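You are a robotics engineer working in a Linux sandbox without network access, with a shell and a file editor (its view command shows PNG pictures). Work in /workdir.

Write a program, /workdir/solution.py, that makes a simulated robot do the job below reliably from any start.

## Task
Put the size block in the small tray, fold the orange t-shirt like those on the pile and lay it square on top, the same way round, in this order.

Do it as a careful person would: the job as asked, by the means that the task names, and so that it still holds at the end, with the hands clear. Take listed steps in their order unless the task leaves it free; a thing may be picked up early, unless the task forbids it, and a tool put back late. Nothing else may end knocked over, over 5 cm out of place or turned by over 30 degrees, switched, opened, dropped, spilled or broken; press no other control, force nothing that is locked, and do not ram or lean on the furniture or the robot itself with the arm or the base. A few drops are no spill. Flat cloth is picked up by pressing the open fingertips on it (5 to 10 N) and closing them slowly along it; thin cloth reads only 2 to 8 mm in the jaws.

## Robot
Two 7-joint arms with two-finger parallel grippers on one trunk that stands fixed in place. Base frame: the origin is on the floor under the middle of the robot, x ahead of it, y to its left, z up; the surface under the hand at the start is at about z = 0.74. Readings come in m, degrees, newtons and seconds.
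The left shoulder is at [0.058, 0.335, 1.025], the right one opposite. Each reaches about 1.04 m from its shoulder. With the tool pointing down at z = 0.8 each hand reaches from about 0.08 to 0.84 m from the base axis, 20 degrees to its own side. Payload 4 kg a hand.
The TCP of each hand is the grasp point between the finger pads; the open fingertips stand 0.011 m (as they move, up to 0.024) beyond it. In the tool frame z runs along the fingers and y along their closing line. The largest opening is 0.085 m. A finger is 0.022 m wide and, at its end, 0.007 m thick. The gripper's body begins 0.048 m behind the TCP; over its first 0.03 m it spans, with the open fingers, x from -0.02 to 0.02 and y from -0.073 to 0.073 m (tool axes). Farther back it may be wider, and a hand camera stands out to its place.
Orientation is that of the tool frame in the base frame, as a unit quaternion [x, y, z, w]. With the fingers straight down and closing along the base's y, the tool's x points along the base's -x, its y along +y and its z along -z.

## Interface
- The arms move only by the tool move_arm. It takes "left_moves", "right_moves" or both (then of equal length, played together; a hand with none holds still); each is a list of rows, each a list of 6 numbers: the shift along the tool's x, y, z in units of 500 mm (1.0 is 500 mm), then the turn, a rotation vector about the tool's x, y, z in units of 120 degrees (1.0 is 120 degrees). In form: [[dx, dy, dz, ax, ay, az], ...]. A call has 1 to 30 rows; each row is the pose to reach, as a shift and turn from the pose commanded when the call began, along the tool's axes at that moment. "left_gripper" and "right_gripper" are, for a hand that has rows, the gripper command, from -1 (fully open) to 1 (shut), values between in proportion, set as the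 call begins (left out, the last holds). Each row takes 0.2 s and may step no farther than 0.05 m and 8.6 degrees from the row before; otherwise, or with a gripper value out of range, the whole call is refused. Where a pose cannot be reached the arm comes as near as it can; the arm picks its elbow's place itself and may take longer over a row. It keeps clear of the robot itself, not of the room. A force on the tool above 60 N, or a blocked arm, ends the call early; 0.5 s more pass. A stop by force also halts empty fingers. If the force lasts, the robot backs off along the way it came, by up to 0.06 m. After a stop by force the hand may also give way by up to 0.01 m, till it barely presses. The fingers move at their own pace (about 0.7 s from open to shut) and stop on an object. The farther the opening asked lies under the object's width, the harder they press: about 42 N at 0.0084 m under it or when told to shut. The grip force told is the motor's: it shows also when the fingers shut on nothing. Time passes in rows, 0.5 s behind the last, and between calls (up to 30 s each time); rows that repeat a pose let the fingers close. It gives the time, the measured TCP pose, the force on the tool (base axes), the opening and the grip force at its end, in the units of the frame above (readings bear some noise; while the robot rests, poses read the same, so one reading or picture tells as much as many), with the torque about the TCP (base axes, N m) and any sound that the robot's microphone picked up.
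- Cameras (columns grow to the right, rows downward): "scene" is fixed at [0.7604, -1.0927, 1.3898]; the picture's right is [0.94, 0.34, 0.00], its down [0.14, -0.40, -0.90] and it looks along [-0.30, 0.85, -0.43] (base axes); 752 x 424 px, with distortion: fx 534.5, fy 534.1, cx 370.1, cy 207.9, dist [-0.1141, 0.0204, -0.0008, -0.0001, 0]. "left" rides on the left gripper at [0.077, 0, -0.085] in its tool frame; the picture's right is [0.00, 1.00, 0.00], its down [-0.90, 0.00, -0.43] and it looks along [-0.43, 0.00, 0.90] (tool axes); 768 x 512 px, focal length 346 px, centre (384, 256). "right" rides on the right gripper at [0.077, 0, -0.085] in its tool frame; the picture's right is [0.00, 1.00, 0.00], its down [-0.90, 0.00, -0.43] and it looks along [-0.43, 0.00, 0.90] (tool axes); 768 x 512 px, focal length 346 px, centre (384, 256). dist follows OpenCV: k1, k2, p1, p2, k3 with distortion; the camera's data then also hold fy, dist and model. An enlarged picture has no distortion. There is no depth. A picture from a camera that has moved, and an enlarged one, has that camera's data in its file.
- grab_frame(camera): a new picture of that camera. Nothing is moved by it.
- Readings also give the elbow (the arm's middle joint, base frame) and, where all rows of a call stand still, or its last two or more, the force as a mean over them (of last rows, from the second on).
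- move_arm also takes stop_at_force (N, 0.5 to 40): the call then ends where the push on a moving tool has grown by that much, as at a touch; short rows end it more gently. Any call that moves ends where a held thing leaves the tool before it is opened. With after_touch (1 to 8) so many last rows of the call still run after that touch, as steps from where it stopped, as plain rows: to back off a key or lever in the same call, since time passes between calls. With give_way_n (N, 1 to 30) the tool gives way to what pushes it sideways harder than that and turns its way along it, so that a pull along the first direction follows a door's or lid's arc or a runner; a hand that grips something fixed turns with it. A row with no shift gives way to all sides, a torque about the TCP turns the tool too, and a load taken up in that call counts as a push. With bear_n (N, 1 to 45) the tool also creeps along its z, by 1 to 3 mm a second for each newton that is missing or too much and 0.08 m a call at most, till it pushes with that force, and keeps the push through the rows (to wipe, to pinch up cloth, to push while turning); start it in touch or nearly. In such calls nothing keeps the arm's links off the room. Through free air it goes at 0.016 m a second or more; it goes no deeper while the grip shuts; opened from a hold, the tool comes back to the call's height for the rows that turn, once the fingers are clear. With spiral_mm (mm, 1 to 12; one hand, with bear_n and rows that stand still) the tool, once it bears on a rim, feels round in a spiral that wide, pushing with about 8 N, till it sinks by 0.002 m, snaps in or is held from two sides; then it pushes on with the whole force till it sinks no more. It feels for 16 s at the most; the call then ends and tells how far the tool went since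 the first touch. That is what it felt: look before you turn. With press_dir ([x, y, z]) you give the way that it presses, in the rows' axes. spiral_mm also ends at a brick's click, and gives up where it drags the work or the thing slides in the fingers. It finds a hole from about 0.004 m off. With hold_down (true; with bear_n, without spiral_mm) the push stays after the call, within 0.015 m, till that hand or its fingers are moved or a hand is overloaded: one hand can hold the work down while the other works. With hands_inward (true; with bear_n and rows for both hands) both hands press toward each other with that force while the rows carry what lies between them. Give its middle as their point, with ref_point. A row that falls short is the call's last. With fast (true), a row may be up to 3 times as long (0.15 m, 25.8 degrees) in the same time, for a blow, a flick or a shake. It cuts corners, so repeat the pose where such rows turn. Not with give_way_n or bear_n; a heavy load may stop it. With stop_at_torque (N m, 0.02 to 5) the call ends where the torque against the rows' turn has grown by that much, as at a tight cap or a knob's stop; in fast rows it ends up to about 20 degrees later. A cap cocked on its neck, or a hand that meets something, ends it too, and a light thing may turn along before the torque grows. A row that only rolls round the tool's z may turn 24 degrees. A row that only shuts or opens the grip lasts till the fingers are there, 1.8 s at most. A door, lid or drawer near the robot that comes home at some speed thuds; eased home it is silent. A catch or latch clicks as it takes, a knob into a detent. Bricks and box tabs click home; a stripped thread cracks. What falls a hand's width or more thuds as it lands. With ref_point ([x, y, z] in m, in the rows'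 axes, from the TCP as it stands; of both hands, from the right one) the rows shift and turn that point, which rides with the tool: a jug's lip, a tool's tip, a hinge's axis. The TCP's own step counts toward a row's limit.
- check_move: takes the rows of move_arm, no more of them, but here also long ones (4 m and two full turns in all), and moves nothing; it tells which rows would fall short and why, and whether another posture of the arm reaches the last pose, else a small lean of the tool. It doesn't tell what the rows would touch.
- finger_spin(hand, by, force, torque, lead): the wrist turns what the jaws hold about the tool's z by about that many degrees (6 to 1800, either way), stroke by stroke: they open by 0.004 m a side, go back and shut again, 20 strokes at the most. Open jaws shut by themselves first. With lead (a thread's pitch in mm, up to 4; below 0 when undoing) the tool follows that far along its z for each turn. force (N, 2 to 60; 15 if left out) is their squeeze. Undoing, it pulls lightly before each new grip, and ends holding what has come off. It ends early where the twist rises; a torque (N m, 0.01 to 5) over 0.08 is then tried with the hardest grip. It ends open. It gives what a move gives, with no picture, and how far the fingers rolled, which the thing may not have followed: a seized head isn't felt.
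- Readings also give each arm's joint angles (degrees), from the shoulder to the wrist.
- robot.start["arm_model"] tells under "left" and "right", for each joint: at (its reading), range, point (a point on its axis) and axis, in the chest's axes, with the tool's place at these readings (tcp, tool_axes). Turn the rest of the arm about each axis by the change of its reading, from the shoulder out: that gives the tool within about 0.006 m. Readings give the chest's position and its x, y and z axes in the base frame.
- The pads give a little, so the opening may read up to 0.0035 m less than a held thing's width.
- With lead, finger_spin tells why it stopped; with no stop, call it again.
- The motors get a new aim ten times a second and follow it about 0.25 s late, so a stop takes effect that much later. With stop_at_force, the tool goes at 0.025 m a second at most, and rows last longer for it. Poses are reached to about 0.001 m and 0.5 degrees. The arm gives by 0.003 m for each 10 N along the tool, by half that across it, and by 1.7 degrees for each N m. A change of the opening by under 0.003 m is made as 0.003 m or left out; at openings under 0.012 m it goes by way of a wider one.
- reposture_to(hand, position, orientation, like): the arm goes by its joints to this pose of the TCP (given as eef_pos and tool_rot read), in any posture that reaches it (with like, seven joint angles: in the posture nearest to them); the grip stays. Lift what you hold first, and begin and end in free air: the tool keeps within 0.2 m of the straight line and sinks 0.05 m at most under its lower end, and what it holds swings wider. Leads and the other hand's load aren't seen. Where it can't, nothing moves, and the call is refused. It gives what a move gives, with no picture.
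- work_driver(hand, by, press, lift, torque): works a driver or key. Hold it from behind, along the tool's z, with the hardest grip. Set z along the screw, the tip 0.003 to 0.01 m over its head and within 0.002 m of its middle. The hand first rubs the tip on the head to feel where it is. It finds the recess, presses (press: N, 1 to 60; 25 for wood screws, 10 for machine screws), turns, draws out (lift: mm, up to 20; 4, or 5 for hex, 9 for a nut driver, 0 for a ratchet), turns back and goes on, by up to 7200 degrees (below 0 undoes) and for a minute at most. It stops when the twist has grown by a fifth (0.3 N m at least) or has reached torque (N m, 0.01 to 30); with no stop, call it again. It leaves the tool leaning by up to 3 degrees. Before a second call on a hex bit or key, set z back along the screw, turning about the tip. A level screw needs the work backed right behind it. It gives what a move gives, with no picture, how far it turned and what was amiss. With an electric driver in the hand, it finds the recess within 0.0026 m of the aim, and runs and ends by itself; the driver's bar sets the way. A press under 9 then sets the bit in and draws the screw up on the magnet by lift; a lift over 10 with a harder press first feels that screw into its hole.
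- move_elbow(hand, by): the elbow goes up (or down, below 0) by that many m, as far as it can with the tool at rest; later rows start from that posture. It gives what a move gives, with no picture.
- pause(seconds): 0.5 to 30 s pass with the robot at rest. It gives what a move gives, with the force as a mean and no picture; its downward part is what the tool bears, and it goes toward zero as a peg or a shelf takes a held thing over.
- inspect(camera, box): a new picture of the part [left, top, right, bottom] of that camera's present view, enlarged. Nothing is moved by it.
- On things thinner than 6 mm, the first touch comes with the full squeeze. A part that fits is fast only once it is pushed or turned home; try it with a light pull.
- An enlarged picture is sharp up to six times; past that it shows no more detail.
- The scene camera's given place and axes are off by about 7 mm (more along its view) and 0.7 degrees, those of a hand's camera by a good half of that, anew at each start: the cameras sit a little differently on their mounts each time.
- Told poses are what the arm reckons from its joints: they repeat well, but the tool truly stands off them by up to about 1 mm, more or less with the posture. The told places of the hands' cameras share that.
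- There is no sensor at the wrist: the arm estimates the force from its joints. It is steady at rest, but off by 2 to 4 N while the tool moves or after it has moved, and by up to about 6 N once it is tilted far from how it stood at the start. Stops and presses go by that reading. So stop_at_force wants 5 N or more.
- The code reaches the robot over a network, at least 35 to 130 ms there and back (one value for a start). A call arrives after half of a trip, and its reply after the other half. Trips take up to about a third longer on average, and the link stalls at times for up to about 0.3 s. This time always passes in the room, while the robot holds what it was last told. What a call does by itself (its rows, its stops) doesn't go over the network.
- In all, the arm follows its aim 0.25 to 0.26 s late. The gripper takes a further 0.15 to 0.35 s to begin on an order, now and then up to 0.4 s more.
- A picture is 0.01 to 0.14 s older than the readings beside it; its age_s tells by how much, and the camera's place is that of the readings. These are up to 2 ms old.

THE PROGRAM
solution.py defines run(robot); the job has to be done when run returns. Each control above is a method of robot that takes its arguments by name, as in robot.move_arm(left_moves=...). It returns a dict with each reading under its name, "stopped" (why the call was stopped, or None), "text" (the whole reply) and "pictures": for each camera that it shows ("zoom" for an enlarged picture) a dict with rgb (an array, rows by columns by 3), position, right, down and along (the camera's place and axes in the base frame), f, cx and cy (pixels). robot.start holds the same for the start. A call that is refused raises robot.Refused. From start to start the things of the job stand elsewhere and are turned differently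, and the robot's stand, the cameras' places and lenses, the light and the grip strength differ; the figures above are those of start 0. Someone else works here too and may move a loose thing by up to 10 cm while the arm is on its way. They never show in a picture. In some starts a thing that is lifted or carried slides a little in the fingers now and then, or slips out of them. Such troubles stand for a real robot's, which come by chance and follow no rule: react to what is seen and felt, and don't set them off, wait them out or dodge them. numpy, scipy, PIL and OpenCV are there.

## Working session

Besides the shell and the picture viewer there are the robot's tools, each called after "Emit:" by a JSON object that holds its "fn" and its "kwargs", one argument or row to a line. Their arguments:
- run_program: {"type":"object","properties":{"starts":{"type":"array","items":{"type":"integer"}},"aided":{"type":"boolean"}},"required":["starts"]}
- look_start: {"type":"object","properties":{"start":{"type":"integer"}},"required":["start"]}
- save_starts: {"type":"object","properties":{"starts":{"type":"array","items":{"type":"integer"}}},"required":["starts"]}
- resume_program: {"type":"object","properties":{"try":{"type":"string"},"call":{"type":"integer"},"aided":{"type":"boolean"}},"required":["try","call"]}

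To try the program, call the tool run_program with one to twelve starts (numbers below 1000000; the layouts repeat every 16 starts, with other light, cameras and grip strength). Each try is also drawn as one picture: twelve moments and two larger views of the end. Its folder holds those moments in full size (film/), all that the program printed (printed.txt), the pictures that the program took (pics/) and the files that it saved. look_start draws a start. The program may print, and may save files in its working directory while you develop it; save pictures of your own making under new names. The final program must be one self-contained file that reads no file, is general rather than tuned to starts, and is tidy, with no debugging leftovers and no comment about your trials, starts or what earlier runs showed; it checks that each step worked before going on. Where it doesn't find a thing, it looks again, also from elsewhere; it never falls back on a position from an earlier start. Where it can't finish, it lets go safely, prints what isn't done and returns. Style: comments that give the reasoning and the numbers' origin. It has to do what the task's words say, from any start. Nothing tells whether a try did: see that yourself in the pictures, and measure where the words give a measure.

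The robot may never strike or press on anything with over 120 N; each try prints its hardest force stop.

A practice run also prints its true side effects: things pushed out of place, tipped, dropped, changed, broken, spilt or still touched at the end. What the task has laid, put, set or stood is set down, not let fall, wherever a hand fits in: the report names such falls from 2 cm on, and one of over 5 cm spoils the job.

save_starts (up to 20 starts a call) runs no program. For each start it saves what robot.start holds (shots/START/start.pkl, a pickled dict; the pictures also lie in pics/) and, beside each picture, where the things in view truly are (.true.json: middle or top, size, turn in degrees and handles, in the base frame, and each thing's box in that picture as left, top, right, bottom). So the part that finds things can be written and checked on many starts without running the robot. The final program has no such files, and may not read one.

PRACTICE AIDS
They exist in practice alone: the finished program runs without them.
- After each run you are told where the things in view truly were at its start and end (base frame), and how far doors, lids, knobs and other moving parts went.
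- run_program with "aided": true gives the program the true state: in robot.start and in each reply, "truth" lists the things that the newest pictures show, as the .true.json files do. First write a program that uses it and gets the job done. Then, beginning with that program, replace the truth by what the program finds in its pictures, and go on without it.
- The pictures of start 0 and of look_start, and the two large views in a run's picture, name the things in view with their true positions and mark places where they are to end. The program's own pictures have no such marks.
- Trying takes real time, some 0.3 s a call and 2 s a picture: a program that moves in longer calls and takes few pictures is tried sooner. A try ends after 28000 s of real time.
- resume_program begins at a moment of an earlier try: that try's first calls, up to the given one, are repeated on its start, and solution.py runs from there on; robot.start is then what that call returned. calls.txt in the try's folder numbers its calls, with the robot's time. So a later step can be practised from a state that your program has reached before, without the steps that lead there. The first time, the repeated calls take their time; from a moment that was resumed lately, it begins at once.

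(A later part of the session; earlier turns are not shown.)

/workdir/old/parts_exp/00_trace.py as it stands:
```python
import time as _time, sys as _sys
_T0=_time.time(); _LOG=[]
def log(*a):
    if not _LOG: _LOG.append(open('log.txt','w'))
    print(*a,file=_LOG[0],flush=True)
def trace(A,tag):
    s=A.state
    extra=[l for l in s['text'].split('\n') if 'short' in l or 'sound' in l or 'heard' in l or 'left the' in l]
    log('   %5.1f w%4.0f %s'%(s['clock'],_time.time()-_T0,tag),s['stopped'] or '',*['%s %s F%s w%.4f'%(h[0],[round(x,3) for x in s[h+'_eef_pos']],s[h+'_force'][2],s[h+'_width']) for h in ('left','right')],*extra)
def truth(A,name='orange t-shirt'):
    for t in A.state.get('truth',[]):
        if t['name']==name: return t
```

View /workdir/v/a.png

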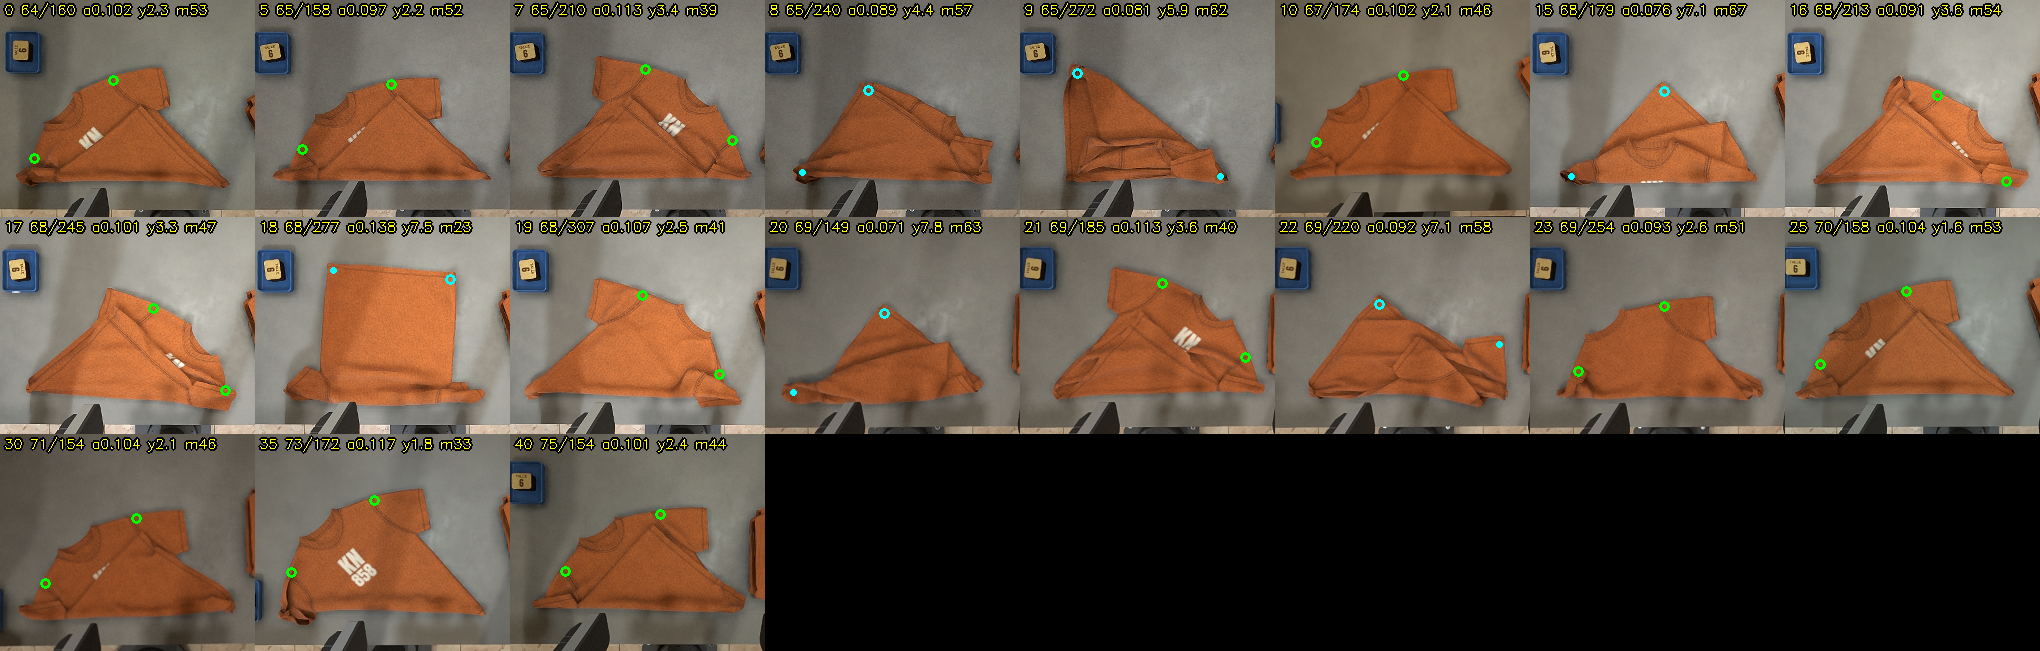

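```bash
cd /workdir && ls parts && wc -l parts/* solution.py && cat mk.sh && cat parts/50_shirt*
```

```text
00_trace.py
10_motion.py
20_sight.py
30_hands.py
40_bench.py
50_shirt.py
90_run.py
x0.py
x1.py
x2.py
x3.py
x4.py
x4b.py
xs.py
    22 parts/00_trace.py
   196 parts/10_motion.py
   189 parts/20_sight.py
    57 parts/30_hands.py
   322 parts/40_bench.py
   390 parts/50_shirt.py
    16 parts/90_run.py
    16 parts/x0.py
    10 parts/x1.py
    24 parts/x2.py
    30 parts/x3.py
    32 parts/x4.py
    13 parts/x4b.py
    19 parts/xs.py
  1208 solution.py
  2544 total
cat parts/00_trace.py parts/[1-8]*.py parts/${1:-90_run}.py > solution.py; python -m py_compile solution.py


# ---------------------------------------------------------------- the shirt

# Half the outline of the shirt lying flat, measured in pictures from above, as (down from the collar, aside):
# neck, collar, shoulder, sleeve with its upper and lower tip, armpit, hem.
HALF = np.array([(0.010, 0), (0.006, 0.035), (0, 0.059), (0.014, 0.070), (0.051, 0.152), (0.092, 0.2135), (0.142, 0.271),
                 (0.230, 0.2025), (0.219, 0.17), (0.483, 0.175), (0.483, 0)])
SHAPE = np.vstack([HALF, HALF[-2:0:-1] * [1, -1]])
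EDGE = np.vstack([np.linspace(a, b, 1 + int(np.linalg.norm(b - a) / 0.01), endpoint=False)
                  for a, b in zip(SHAPE, np.roll(SHAPE, -1, axis=0))])
# The body alone, with the hem as narrow as it gets when it has hung; and the room in which a sleeve may lie.
BODY = np.array([(0.012, 0.06), (0.055, 0.15), (0.219, 0.165), (0.483, 0.16)])
BODY = np.vstack([BODY, BODY[::-1] * [1, -1]])
SLEEVE = np.array([(0.04, 0.14), (0.12, 0.28), (0.2, 0.28), (0.27, 0.22), (0.27, 0.14)])
# The neck with one shoulder and its sleeve, and some points of the chest beside them.
WING = EDGE[(EDGE[:, 0] < 0.225) & (EDGE[:, 1] > -0.075) & ((EDGE[:, 0] < 0.1) | (EDGE[:, 1] > 0.215))]
CHEST = np.array(list(itertools.product((0.05, 0.1, 0.15), np.linspace(-0.06, 0.1, 5))))
SHOULDER_GRIP = np.array([0.066, 0.164])  # 8 mm inside the edge, at the sleeve's seam.
SLOPE = 33.0  # Of the edge there, in degrees.
LENGTH = HALF[-1, 0]
SWINGS = [(33, 0), (33, 0), (33, 0)]
SLEEVE_HEAD = 20
ATTEMPTS = 5


class Shirt:
    """What a survey shows of the shirt: its patch on the map and what is seen of its print."""

    def __init__(self, mask, marks):
        self.mask, self.field, self.edge = mask, outside(mask), outline(mask)
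        # The table can pass for the print along the outline, where the cameras disagree.
        self.marks = GRID[marks & (self.field < -0.015)]
        self.front_up = len(self.marks) * CELL ** 2 > 0.0002

    def tip(self, direction, among=None):
        """The middle of that part of the outline which lies farthest in a direction."""
        edge = self.edge if among is None else self.edge[among]
        if not len(edge):
            raise Trouble('a corner of the shirt was not found')
        depth = edge @ unit(direction)
        close = (depth > depth.max() - 0.003) & (np.linalg.norm(edge - edge[depth.argmax()], axis=1) < 0.03)
        return edge[close].mean(0)

    def inside(self, tip, depth):
        """The point that far from a tip of the outline, toward the cloth around it."""
        return tip + depth * unit(GRID[self.mask & (np.linalg.norm(GRID - tip, axis=-1) < 0.05)].mean(0) - tip)

    def misfit(self, poses, side):
        """How badly the wing of that side fits for poses (x, y, bearing of the way down), in m."""
        along = way(poses[:, 2]).T[:, None]
        aside = along[..., ::-1] * [-side, side]

        def depths(local):
            return sample(self.field, poses[:, None, :2] + local[:, :1] * along + local[:, 1:] * aside)

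        return np.abs(depths(WING)).clip(0, 0.015).mean(1) + depths(CHEST).clip(0, 0.015).mean(1)

    def wing(self):
        """The shirt's frame (at the collar, bearing toward the hem) that fits the neck and one sleeve best; its misfit and that side."""
        poses, scale = np.array([(*(p - 0.01 * way(a)), a) for p in self.edge[::3] for a in range(0, 360, 4)]), [1, 1, 400]
        fits = [(optimize.minimize(lambda q: self.misfit(q[None] * scale, side)[0], start, method='Nelder-Mead',
                                   options={'initial_simplex': start + 0.005 * np.eye(4, 3), 'xatol': 3e-4, 'fatol': 1e-5}), side)
                for side in (1, -1) for start in poses[np.argsort(self.misfit(poses, side))[:5]] / scale]
        best, side = min(fits, key=lambda fit: fit[0].fun)
        return Box(best.x[:2], wrap(400 * best.x[2])), best.fun, side

    def shoulders(self, pose, free=(1, -1)):
        """Where to pinch the shoulder of each side (1, -1); None if one doesn't lie at the outline.

        A sleeve that doesn't lie free may cover its seam, so that shoulder is taken 3 cm nearer to the neck.
        """
        points = {}
        for side in (1, -1):
            aim = pose.place((SHOULDER_GRIP if side in free else np.array([0.037, 0.132])) * [1, side])
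            edge = self.edge[np.linalg.norm(self.edge - aim, axis=1).argmin()]
            if np.linalg.norm(edge - aim) > 0.03:
                return None
            points[side] = self.inside(edge, 0.008)
        return points

    def corners(self):
        """Tips worth lifting the shirt by, the best first.

        The best are right angles between long sides, as the hem has them. Those along the near side don't
        count: that is the fold by which the shirt was laid. Then come the tips that stand out farthest.
        """
        points = cv2.approxPolyDP(self.edge.astype(np.float32), 0.012, True)[:, 0].astype(float)
        turn = np.sign(cv2.contourArea(points.astype(np.float32), oriented=True))
        square = []
        for a, b, c in zip(np.roll(points, 1, axis=0), points, np.roll(points, -1, axis=0)):
            shorter = min(np.linalg.norm(b - a), np.linalg.norm(c - b))
            if shorter > 0.07 and 62 < turn * wrap(bearing(c - b) - bearing(b - a)) < 118 and b[0] > self.edge[:, 0].min() + 0.11:
                square.append((shorter, b))
        tips, middle = [b for _, b in sorted(square, key=lambda s: -s[0])], GRID[self.mask].mean(0)
        for tip in self.edge[np.argsort(-np.linalg.norm(self.edge - middle, axis=1))]:
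            if len(tips) < 4 and all(np.linalg.norm(tip - other) > 0.08 for other in tips):
                tips.append(tip)
        return tips

    def spread(self):
        """The frame that fits the whole outline best, and how much (m^2) is missing from the body or lies outside the shape."""
        def depths(q):
            return sample(self.field, Box(q[:2], 400 * q[2]).place(EDGE))

        # The flat shirt's centre of area lies 0.235 m down from the collar.
        starts = [[*(GRID[self.mask].mean(0) - 0.235 * way(a)), a / 400] for a in range(0, 360, 10)]
        best = optimize.least_squares(depths, min(starts, key=lambda q: np.abs(depths(q)).mean()), loss='cauchy', f_scale=0.005).x
        pose = Box(best[:2], wrap(400 * best[2]))
        room = filled(pose.place(SHAPE)) | filled(pose.place(SLEEVE)) | filled(pose.place(SLEEVE * [1, -1]))
        return pose, area(grown(filled(pose.place(BODY)), -0.012) & ~self.mask) + area(~grown(room, 0.015) & self.mask)

    def span(self, pose, side):
        """How far the upper part of that sleeve stands out from the middle: 0.27 m when it lies flat."""
        local = pose.local(self.edge) * [1, side]
        return local[local[:, 0] < 0.17, 1].max()


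class Folder(Bench):
    """Spreads the shirt on its face with the collar toward the robot, folds it and lays it on the pile."""

    @property
    def collar_x(self):
        """Where the collar is to lie: at the near edge, for the hem to be in reach, but clear of the trunk."""
        return max(self.near + 0.03, 0.25)

    def shirt_in(self, views, height=0.004):
        mask = merged(views, 'orange', height, hidden=(self.pile.corners(0.012), self.pile_top))
        mask = largest(mask & filled(self.table.corners(0.03)), 0.012)
        return None if mask is None else Shirt(mask, np.any([v.plan('white', height) for v in views], axis=0))

    def find_shirt(self, height=0.004, ahead=0.2):
        for views in itertools.chain([self.survey(self.lane, ahead)], self.sweep(0.2)):
            shirt = self.shirt_in(views, height)
            if shirt:
                return shirt
        raise Trouble('the shirt was not found')

    def grasp_tip(self, shirt, skip):
        """The left hand pinches the best tip that it can reach, after skipping so many."""
        tips = [(tip, shirt.inside(tip, 0.02)) for tip in shirt.corners()]
        tips = [(tip, xy) for tip, xy in tips if any(stances('left', xy, np.arange(0, 360, 15)))]
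        if not tips:
            raise Trouble('the shirt is out of reach')
        tip, xy = tips[skip % len(tips)]
        R = frame(*stance('left', xy, bearing(xy - tip) + 90))
        log('tip', tip, skip)
        self.arms.move({'right': [self.stand_by('right')], 'left': [(at(xy, 0.22), R)]})
        pinch(self.arms, {'left': (xy, R)})

    def lay_by_trail(self):
        """Lets the shirt hang from the left hand and draws it out on the table; the right takes the tip that trails.

        That tip hung lowest: it is a sleeve or a corner of the hem. Held by two such corners and drawn over
        the table, the shirt lies folded just once, along the line between them.
        """
        arms = self.arms
        x, R = max(self.near + 0.2, 0.46), frame(-90, 20)
        # The longest line across the shirt measures 0.56 m. Flatter than 45 degrees, the way down doesn't pile it up.
        carry(arms, {'left': [(at(arms.pos('left'), 0.25), None), (at([x, self.lane - 0.2], 0.6), R)]}, speed=0.3, soft=True, rest=3)
        carry(arms, {'left': [(at([x, self.lane + 0.33], 0.16), R)]}, speed=0.25)
        arms.move({'right': [camera_pose([x - 0.08, self.lane - 0.12], 0.45)]}, jaws={'right': OPEN}, rest=1)
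        shirt = self.shirt_in([self.view('right')])
        if not shirt:
            raise Trouble('the trailing tip was not seen')
        tip = shirt.tip([0, -1])
        xy = shirt.inside(tip, 0.018)
        grips = {'left': (-90, 20), 'right': stance('right', xy, 90)}
        log('TRAIL', tip, truth(arms) and truth(arms)['own_corners'])
        pinch(arms, {'right': (xy, frame(*grips['right']))})
        self.lay(grips, np.linalg.norm(arms.pos('left') - arms.pos('right')), 0.38, taut=True)

    def lay(self, grips, span, hang, goal=90, beyond=0.06, poses=None, taut=False):
        """Lifts the shirt, held by both hands with those (head, lean), till it hangs free, and draws it onto the table.

        span: between the hands; hang: of the cloth below them; beyond: how far it will reach past them;
        goal: bearing from the right hand to the left, 90 to draw it toward the robot, 0 or 180 to draw it sideways;
        poses: (inward turn, droop) of each pinch while the shirt hangs, comes down and lies; taut: feel for the span.
        """
        arms = self.arms
        start, gap = (arms.pos('left') + arms.pos('right'))[:2] / 2, arms.pos('left') - arms.pos('right')
        line, half = 90 + wrap(bearing(gap) - 90), span / 2
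        if goal == 90:
            end, away = np.array([self.collar_x + beyond, self.lane]), way(0)
            # The hands stay 7 cm from the wall.
            run = min(hang + 0.05, self.near + 2 * self.table.half[0] - 0.07 - end[0])
        else:
            # The far hand is highest on its own side.
            away, run = way(90 if goal == 0 else -90), hang + 0.05
            end = np.array([self.near + 0.27, self.lane]) - (0.24 - beyond) * away
        hanging, landing, lying = poses or [(0, None)] * 3

        def lean(hand, droop):
            inward = abs(wrap(grips[hand][0] - line - 90 - 90 * SIDE[hand])) < 90
            if droop is None:
                return 15 * inward
            # Cameras that face each other need a lean to stay apart; the others would lean the wrists together.
            return np.clip(grips[hand][1] + droop, 15, 45) if inward else 0

        def both(*stops):
            """stops: (middle between the hands, height, share of the turn, (inward turn, droop))"""
            return {h: [(at(middle + SIDE[h] * half * way(line + share * (goal - line)), height),
                         frame(grips[h][0] + share * (goal - line - SIDE[h] * twist),
                               grips[h][1] + share * (lean(h, droop) - grips[h][1])))
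                        for middle, height, share, (twist, droop) in stops] for h in HANDS}

        def rising(*shares):
            return [(start + s * (end + 0.28 * away - start), 0.2 + s * (hang - 0.14), s, hanging) for s in shares]

        top = end + run * away, hang + 0.055, 1, hanging
        lift = (start, max(0.11, *(arms.pos(h)[2] - TABLE for h in HANDS)), 0, hanging)
        if taut:
            carry(arms, both(lift, *rising(0.5, 1)), speed=0.3, soft=True)
            half += 0.06
            arms.move(both(*rising(1)), speed=0.05, stop_at_force=5)
            half = np.linalg.norm(arms.pos('left') - arms.pos('right')) / 2 - 0.012
            log('  taut', span, 2 * half, arms.state['left_force'], arms.state['right_force'])
            carry(arms, both(*rising(1), top), speed=0.25, soft=True, rest=1)
        else:
            carry(arms, both(lift, *rising(0.25, 0.5, 0.75, 1), top), speed=0.3, soft=True, rest=2)
            snap(arms, 0.5)
        # Down at 45 degrees, the cloth is laid as fast as it is drawn.
        carry(arms, both((end + 0.3 * away, 0.3, 1, hanging), (end + 0.18 * away, 0.18, 1, landing),
                         (end + 0.025 * away, 0.033, 1, lying), (end, 0.028, 1, lying)), speed=0.2)
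        release(arms, HANDS)

    def lay_by_shoulders(self, shoulders, front_up):
        """Lifts the shirt by its shoulders and draws it onto the table, on its face and with the collar toward the robot.

        Where that would cross the arms, it is given a quarter turn first, and the hands change shoulders next time.
        """
        # The side of the shirt that goes to the left hand, and the bearing of the line from the right hand to the left.
        mirror = -1 if front_up else 1
        line, goal = 90 + wrap(bearing(shoulders[mirror] - shoulders[-mirror]) - 90), 90
        if abs(line - 90) > 105:
            mirror, line = -mirror, 90 + wrap(line + 90)
            goal = 0 if line < 90 else 180
        points = {h: shoulders[mirror * SIDE[h]] for h in HANDS}
        # Turning the hands swings the sleeves toward the side that will lie uppermost, so that they don't get under it.
        poses = [((swing if goal == 90 else -swing) - mirror * SLOPE, droop) for swing, droop in SWINGS]
        grips = {h: stance(h, points[h], line - SIDE[h] * mirror * SLOPE, turn=goal - line - SIDE[h] * poses[1][0]) for h in HANDS}
        log('shoulders', points, line, goal, grips, poses)
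        pinch(self.arms, {h: (points[h], frame(*grips[h])) for h in HANDS})
        span = min(2 * SHOULDER_GRIP[1], np.linalg.norm(points['left'] - points['right']) + 0.01) - 0.006
        self.lay(grips, span, LENGTH - SHOULDER_GRIP[0], goal, SHOULDER_GRIP[0], poses)

    def spread_out(self, attempts=9):
        """Works the shirt until it lies flat on its face. Returns it and its frame."""
        size, stuck, by_shoulders = 0.0, 0, 0
        for attempt in range(attempts + 1):
            try:
                shirt = self.find_shirt()
                pose, amiss = shirt.spread()
                wing, misfit, side = shirt.wing()
                stuck, size = (stuck + 1) * (abs(area(shirt.mask) - size) < 0.004), area(shirt.mask)
                log('SHIRT area %.3f front %s wing %.4f amiss %.4f' % (size, shirt.front_up, misfit, amiss),
                    'sleeves %.3f %.3f' % (shirt.span(pose, 1), shirt.span(pose, -1)), 'pose', pose.centre, round(pose.angle, 1), 'truth', truth(self.arms) and truth(self.arms)['own_corners'])
                free = [side for side in (1, -1) if shirt.span(pose, side) > 0.24]
                if amiss < 0.002 and not shirt.front_up and abs(pose.angle) < 12 and pose.centre[0] < self.collar_x + 0.04:
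                    if len(free) == 2 or by_shoulders > 1 or attempt == attempts:
                        return shirt, pose
                if attempt == attempts:
                    break
                # A sleeve that lies free fits within 4 mm, and other outlines are off by more.
                shoulders = shirt.shoulders(pose) if amiss < 0.009 else shirt.shoulders(wing, [side]) if misfit < 0.004 else None
                by_shoulders = by_shoulders + 1 if shoulders and by_shoulders < 4 else 0
                if by_shoulders:
                    self.lay_by_shoulders(shoulders, shirt.front_up)
                else:
                    self.grasp_tip(shirt, stuck)
                    self.lay_by_trail()
            except Trouble as trouble:
                log('trouble', trouble)
                self.let_go()
        raise Trouble('the shirt could not be spread out')

    def fold_side(self, shirt, pose, hand):
        """Folds the side next to that hand onto the back: it takes the hem's corner, the other hand the sleeve's tip."""
        arms, other, side = self.arms, OTHER[hand], SIDE[hand]
        local = pose.local(shirt.edge) * [1, side]
        down, out = pose.axes[0], side * pose.axes[1]
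        tip = shirt.tip(out - 0.3 * down, local[:, 0] < 0.16)
        corner = shirt.tip(out + down, local[:, 0] > 0.35)
        points = {hand: corner - 0.02 * down - 0.008 * out, other: tip + 0.008 * down - 0.014 * out}
        # The hand that reaches across comes in at a slant. The fold mirrors that slant, so the hand turns with it.
        turns = {hand: 0.0, other: -2 * SLEEVE_HEAD * side}
        grips = {hand: stance(hand, points[hand], pose.angle),
                 other: next(stances(other, points[other], [pose.angle + SLEEVE_HEAD * side], least=35), None)}
        if not grips[other]:
            raise Trouble('the sleeve is out of reach')
        log('side', hand, 'tip', pose.local(tip), 'corner', pose.local(corner), grips, turns)
        arms.move({hand: [(at(points[hand], 0.2), frame(*grips[hand]))]})
        pinch(arms, {h: (points[h], frame(*grips[h])) for h in HANDS})
        # The pinch draws in cloth, so the fold comes 1.5 cm nearer to the middle than it is aimed.
        # The half that will lie below is made narrower: it opens a little while the bundle hangs.
        creases = {other: self.pile.half[1] + 0.013, hand: self.pile.half[1] - 0.008}
        paths = {h: [] for h in HANDS}
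        for share, h in itertools.product(np.linspace(0, 1, 7)[1:], HANDS):
            radius, angle = (points[h] - pose.centre) @ out - creases[h], np.pi * share
            lean = grips[h][1] + (share * (15 - grips[h][1]) if h == other else 0)
            paths[h].append((at(points[h] - radius * (1 - np.cos(angle)) * out, TIPS + 0.75 * radius * np.sin(angle) + 0.012 * share),
                             frame(grips[h][0] + share * turns[h], lean)))
        carry(arms, paths, speed=0.2)
        release(arms, HANDS)
        arms.move({other: [(at([pose.centre[0] + 0.15, self.lane - 0.14 * side], 0.3), frame(0, 20))]})

    def fold_half(self, shirt, strip):
        """Carries the hem's corners over to the shoulders."""
        arms, down = self.arms, strip.axes[0]
        collar = (shirt.tip(-down) - strip.centre) @ down
        corners = {h: shirt.tip(down + SIDE[h] * strip.axes[1]) for h in HANDS}
        points = {h: strip.point(strip.local(corners[h])[0] - 0.012, strip.local(corners[h])[1] - 0.02 * SIDE[h]) for h in HANDS}
        grips = {h: min(stances(h, points[h], strip.angle - SIDE[h] * np.arange(30, 91, 7.5)), default=None,
                        key=lambda s: 1.5 * max(s[1], 40) + SIDE[h] * s[0]) for h in HANDS}
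        if not all(grips.values()):
            raise Trouble('the hem is out of reach')
        half = np.linalg.norm(points['left'] - points['right']) / 2
        log('half', half, corners, grips, collar)
        pinch(arms, {h: (points[h], frame(*grips[h])) for h in HANDS}, jaws=0.05, thick=0.008)
        paths = {h: [] for h in HANDS}
        for share, h in itertools.product(np.linspace(0, 1, 9)[1:], HANDS):
            # The hem reaches 3 cm beyond the fingers, and is to end 2 cm short of the collar's edge.
            begin, end = strip.local(points[h]), np.array([collar + 0.06, SIDE[h] * (half - 0.004)])
            angle, mirrored = np.pi * share, min(-HEADS[0], 180 + SIDE[h] * (grips[h][0] - strip.angle))
            xy = strip.place(begin + (end - begin) * (1 - np.cos(angle)) / 2)
            head = grips[h][0] + share * (strip.angle - SIDE[h] * mirrored - grips[h][0])
            paths[h].append((at(xy, TIPS + 0.375 * (begin[0] - end[0]) * np.sin(angle) + 0.018 * share),
                             frame(head, grips[h][1] + share * (20 - grips[h][1]))))
        carry(arms, paths, speed=0.2)
        snap(arms, 0.3)
        release(arms, HANDS)

    def lay_on_pile(self, bundle):
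        """Lifts the bundle by its fold, sets its collar end on the pile's and draws it over, which turns its front up."""
        arms, pile = self.arms, self.pile
        half, leans = bundle.half[1] - 0.03, {'left': 45, 'right': 10}
        points = {h: bundle.point(bundle.half[0] - 0.012, half * SIDE[h]) for h in HANDS}
        frames = {h: frame(bundle.angle - 90 * SIDE[h], leans[h]) for h in HANDS}
        pinch(arms, {h: (points[h], frames[h]) for h in HANDS}, jaws=0.055, thick=0.012)
        hang = 2 * bundle.half[0]

        def both(*stops):
            """stops: (Box, place along it, height of the pinched cloth). Both hands roll about the fold as far as the reach needs."""
            paths = {h: [] for h in HANDS}
            for box, along, height in stops:
                for roll in range(0, 91, 3):
                    turned = {h: rolled(frame(box.angle - 90 * SIDE[h], leans[h]), -box.axes[1], roll) for h in HANDS}
                    poses = {h: (at(box.point(along, half * SIDE[h]), height) + 0.018 * R @ frames[h].T @ UP, R) for h, R in turned.items()}
                    if all(strain(h, *poses[h]) <= 0 for h in HANDS):
                        break
                log('   stop', along, height, roll)
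                for h in HANDS:
                    paths[h].append(poses[h])
            return paths

        fold, top = bundle.half[0] - 0.012, self.pile_top
        carry(arms, both((bundle, fold - 0.04, 0.1), (bundle, fold - 0.13, 0.22), (bundle, fold - 0.13, top + hang + 0.03)), speed=0.2)
        collar = pile.half[0]
        carry(arms, both((pile, 0.0, top + hang + 0.03), (pile, collar, top + hang + 0.03)), speed=0.2, soft=True, rest=2)
        snap(arms)
        carry(arms, both((pile, collar, top + hang - 0.012), (pile, collar - 0.06, top + hang - 0.06), (pile, 0.0, top + 0.115),
                         (pile, 0.045 - collar, top + 0.035), (pile, 0.027 - collar, top + 0.025)), speed=0.15)
        snap(arms, 0.3)
        release(arms, HANDS, 0.04)

    def fold(self):
        shirt, pose = self.spread_out(ATTEMPTS)
        self.fold_side(shirt, pose, 'left')
        self.fold_side(self.find_shirt(), pose, 'right')
        shirt = self.find_shirt(0.01)
        log('TOP strip', truth(self.arms) and truth(self.arms)['top_z'])
        strip = Box.fit(shirt.mask).facing(pose.angle)
        log('STRIP', pose.local(strip.centre), strip.angle - pose.angle, 2 * strip.half, 'out', strip.distance(shirt.edge).max())
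        self.restore_tray(shirt.edge[:, 1].max())
        self.fold_half(shirt, strip)
        shirt = self.find_shirt(0.015, 0.1)
        log('TOP bundle', truth(self.arms) and truth(self.arms)['top_z'])
        bundle = Box.fit(shirt.mask).facing(pose.angle)
        log('BUNDLE', pose.local(bundle.centre), bundle.angle - pose.angle, 2 * bundle.half, 'out', bundle.distance(shirt.edge).max())
        self.lay_on_pile(bundle)
        self.arms.rise(HANDS, 0.25)
        self.arms.move({'left': [self.stand_by('left')], 'right': [camera_pose(self.pile.centre - [0.05, 0], 0.5, 0, 16)]}, jaws={'right': OPEN}, rest=1)
        view = self.view('right')
        marks = GRID[view.plan('white', self.pile_top + 0.015) & (self.pile.distance(GRID) < -0.01)]
        mask = largest(view.plan('orange', self.pile_top) & view.plan('clear', self.pile_top), 0.01)
        local = self.pile.local(outline(mask))
        log('END', len(marks), len(marks) and self.pile.local(marks.mean(0)) - self.pile.local(self.pile_print), local.min(0) + self.pile.half, local.max(0) - self.pile.half, truth(self.arms))
        for head in (-60, 60):
            self.arms.move({'right': [camera_pose(self.pile.centre - 0.28 * way(head), 0.3, head, 60)]}, rest=1)
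            self.view('right')
```

```bash
cd /workdir && cat parts/x4* && cat parts/90_run* && cat parts/00_trace*
```

```text
LAYOUTS = [([0.632, -0.028], [0.571, -0.35], -68.0), ([0.617, 0.048], [0.547, -0.325], -115.0), ([0.477, 0.123], [0.46, -0.329], -104.0), ([0.489, -0.071], [0.52, -0.554], -66.0), ([0.488, 0.038], [0.558, -0.332], -77.0), ([0.669, -0.149], [0.596, -0.514], -96.0), ([0.481, -0.01], [0.594, -0.306], -74.0), ([0.592, -0.001], [(0.686), (-0.445)], -93.0), ([0.496, -0.068], [0.486, -0.425], -105.0), ([0.426, -0.18], [0.54, -0.532], -80.0), ([0.501, -0.061], [0.593, -0.424], -105.0), ([0.538, -0.094], [0.589, -0.338], -96.0), ([0.711, -0.076], [0.615, -0.42], -114.0), ([0.529, -0.011], [0.556, -0.392], -81.0), ([0.666, -0.119], [(0.711), (-0.387)], -75.0), ([0.584, -0.053], [0.654, -0.477], -82.0)]


def setup(robot):
    """experiments only: skip the block, take the pile from the table above"""
    np.set_printoptions(precision=3, suppress=True)
    job = Folder(robot)
    key = np.array(truth(job.arms)['centre'][:2])
    l = int(np.argmin([np.linalg.norm(key - t[0]) for t in LAYOUTS]))
    job.get_ready()
    job.pile, job.pile_top = Box(LAYOUTS[l][1], LAYOUTS[l][2] + 90, (0.118, 0.106)), 0.06
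    job.pile_print = job.pile.point(-0.043)
    log('layout', l); log('pile', job.pile.centre, job.pile.angle, job.pile.half - 0.004)
    job.block_in = lambda views, h: Box(job.tray_in(views).centre, 0, (0.001, 0.001))
    job.make_room()
    job.tray_home = None
    return job, l


def run(robot):
    global SWINGS, ATTEMPTS
    job, l = setup(robot)
    v = {0: 0, 1: 1, 2: 2, 3: 3, 6: 2, 7: 0, 9: 1, 11: 3, 12: 1, 14: 2, 10: 0, 15: 3}[l]
    SWINGS = [[(33, 0), (33, 0), (33, 0)], [(0, 0), (45, 0), (33, 0)], [(0, 25), (45, 0), (33, 0)], [(15, 15), (20, 5), (30, 0)]][v]
    ATTEMPTS = 4
    log('variant', v)
    try:
        job.fold()
    except Trouble as t:
        print(t)


def run(robot):
    global SWINGS, ATTEMPTS
    job, l = setup(robot)
    v = {0: 0, 1: 1, 2: 2, 3: 3, 6: 2, 7: 0, 9: 1, 11: 3, 12: 1, 14: 2, 10: 0, 15: 3}[l]
    SWINGS = [[(33, 0), (33, 0), (33, 0)], [(0, 0), (45, 0), (33, 0)], [(0, 25), (45, 0), (33, 0)], [(15, 15), (20, 5), (30, 0)]][v]
    ATTEMPTS = 4
    log('variant', v)
    try:
        job.fold()
    except Trouble as t:
        print(t)


def run(robot):
    np.set_printoptions(precision=3, suppress=True)
    job = Folder(robot)
    try:
        job.get_ready()
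        block = job.block_to_tray()
        job.measure_pile()
        job.calibrate(block)
        job.measure_pile()
        job.make_room()
        job.fold()
    except Trouble as trouble:
        job.let_go()
        print('Not done:', trouble)
import time as _time, sys as _sys
_T0=_time.time(); _LOG=[]
def log(*a):
    if not _LOG: _LOG.append(open('log.txt','w'))
    print(*a,file=_LOG[0],flush=True)
def swivel(s,h):
    R=Rotation.from_quat(s[h+'_tool_rot']).as_matrix(); w=unit(np.array(s[h+'_eef_pos'])-WRIST*R[:,2]-SHOULDER[h]); e=np.array(s[h+'_elbow'])-SHOULDER[h]
    up=unit(UP-w[2]*w); return SIDE[h]*np.degrees(np.arctan2(e@np.cross(up,w),e@up))
def trace(A,tag):
    s=A.state
    extra=[l[l.find('(row'):] if '(row' in l else l for l in s['text'].split('\n') if 'short' in l or 'sound' in l or 'heard' in l]
    log('   %5.1f w%4.0f %s'%(s['clock'],_time.time()-_T0,tag),s['stopped'] or '',*['|%s %.3f %.3f %.3f F%s w%.1f q%s s%.0f'%(h[0],*s[h+'_eef_pos'],s[h+'_force'][2],1000*s[h+'_width'],','.join('%.0f'%q for q in s[h+'_joint angles']),swivel(s,h)) for h in ('left','right')],*extra)
def truth(A,name='orange t-shirt'):
    for t in A.state.get('truth',[]):
        if t['name']==name: return t
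def snap(A,size=0.42):
    c=A.robot.start.get('pictures',{}).get('scene')
    if not c: return
    d=(A.pos('left')+A.pos('right'))/2; d[2]=(d[2]+0.76)/2; d=d-c['position']; z=d@c['along']
    u,v,r=c['cx']+c['f']*(d@c['right'])/z,c['cy']+c['f']*(d@c['down'])/z,c['f']*size/z/1.5
    try: A.robot.inspect(camera='scene',box=[int(max(u-r,0)),int(max(v-0.8*r,0)),int(min(u+r,751)),int(min(v+0.8*r,423))])
    except A.robot.Refused as e: log('snap',e)
```

```bash
cd /workdir && sh mk.sh x4
```

```text
(no output)
```

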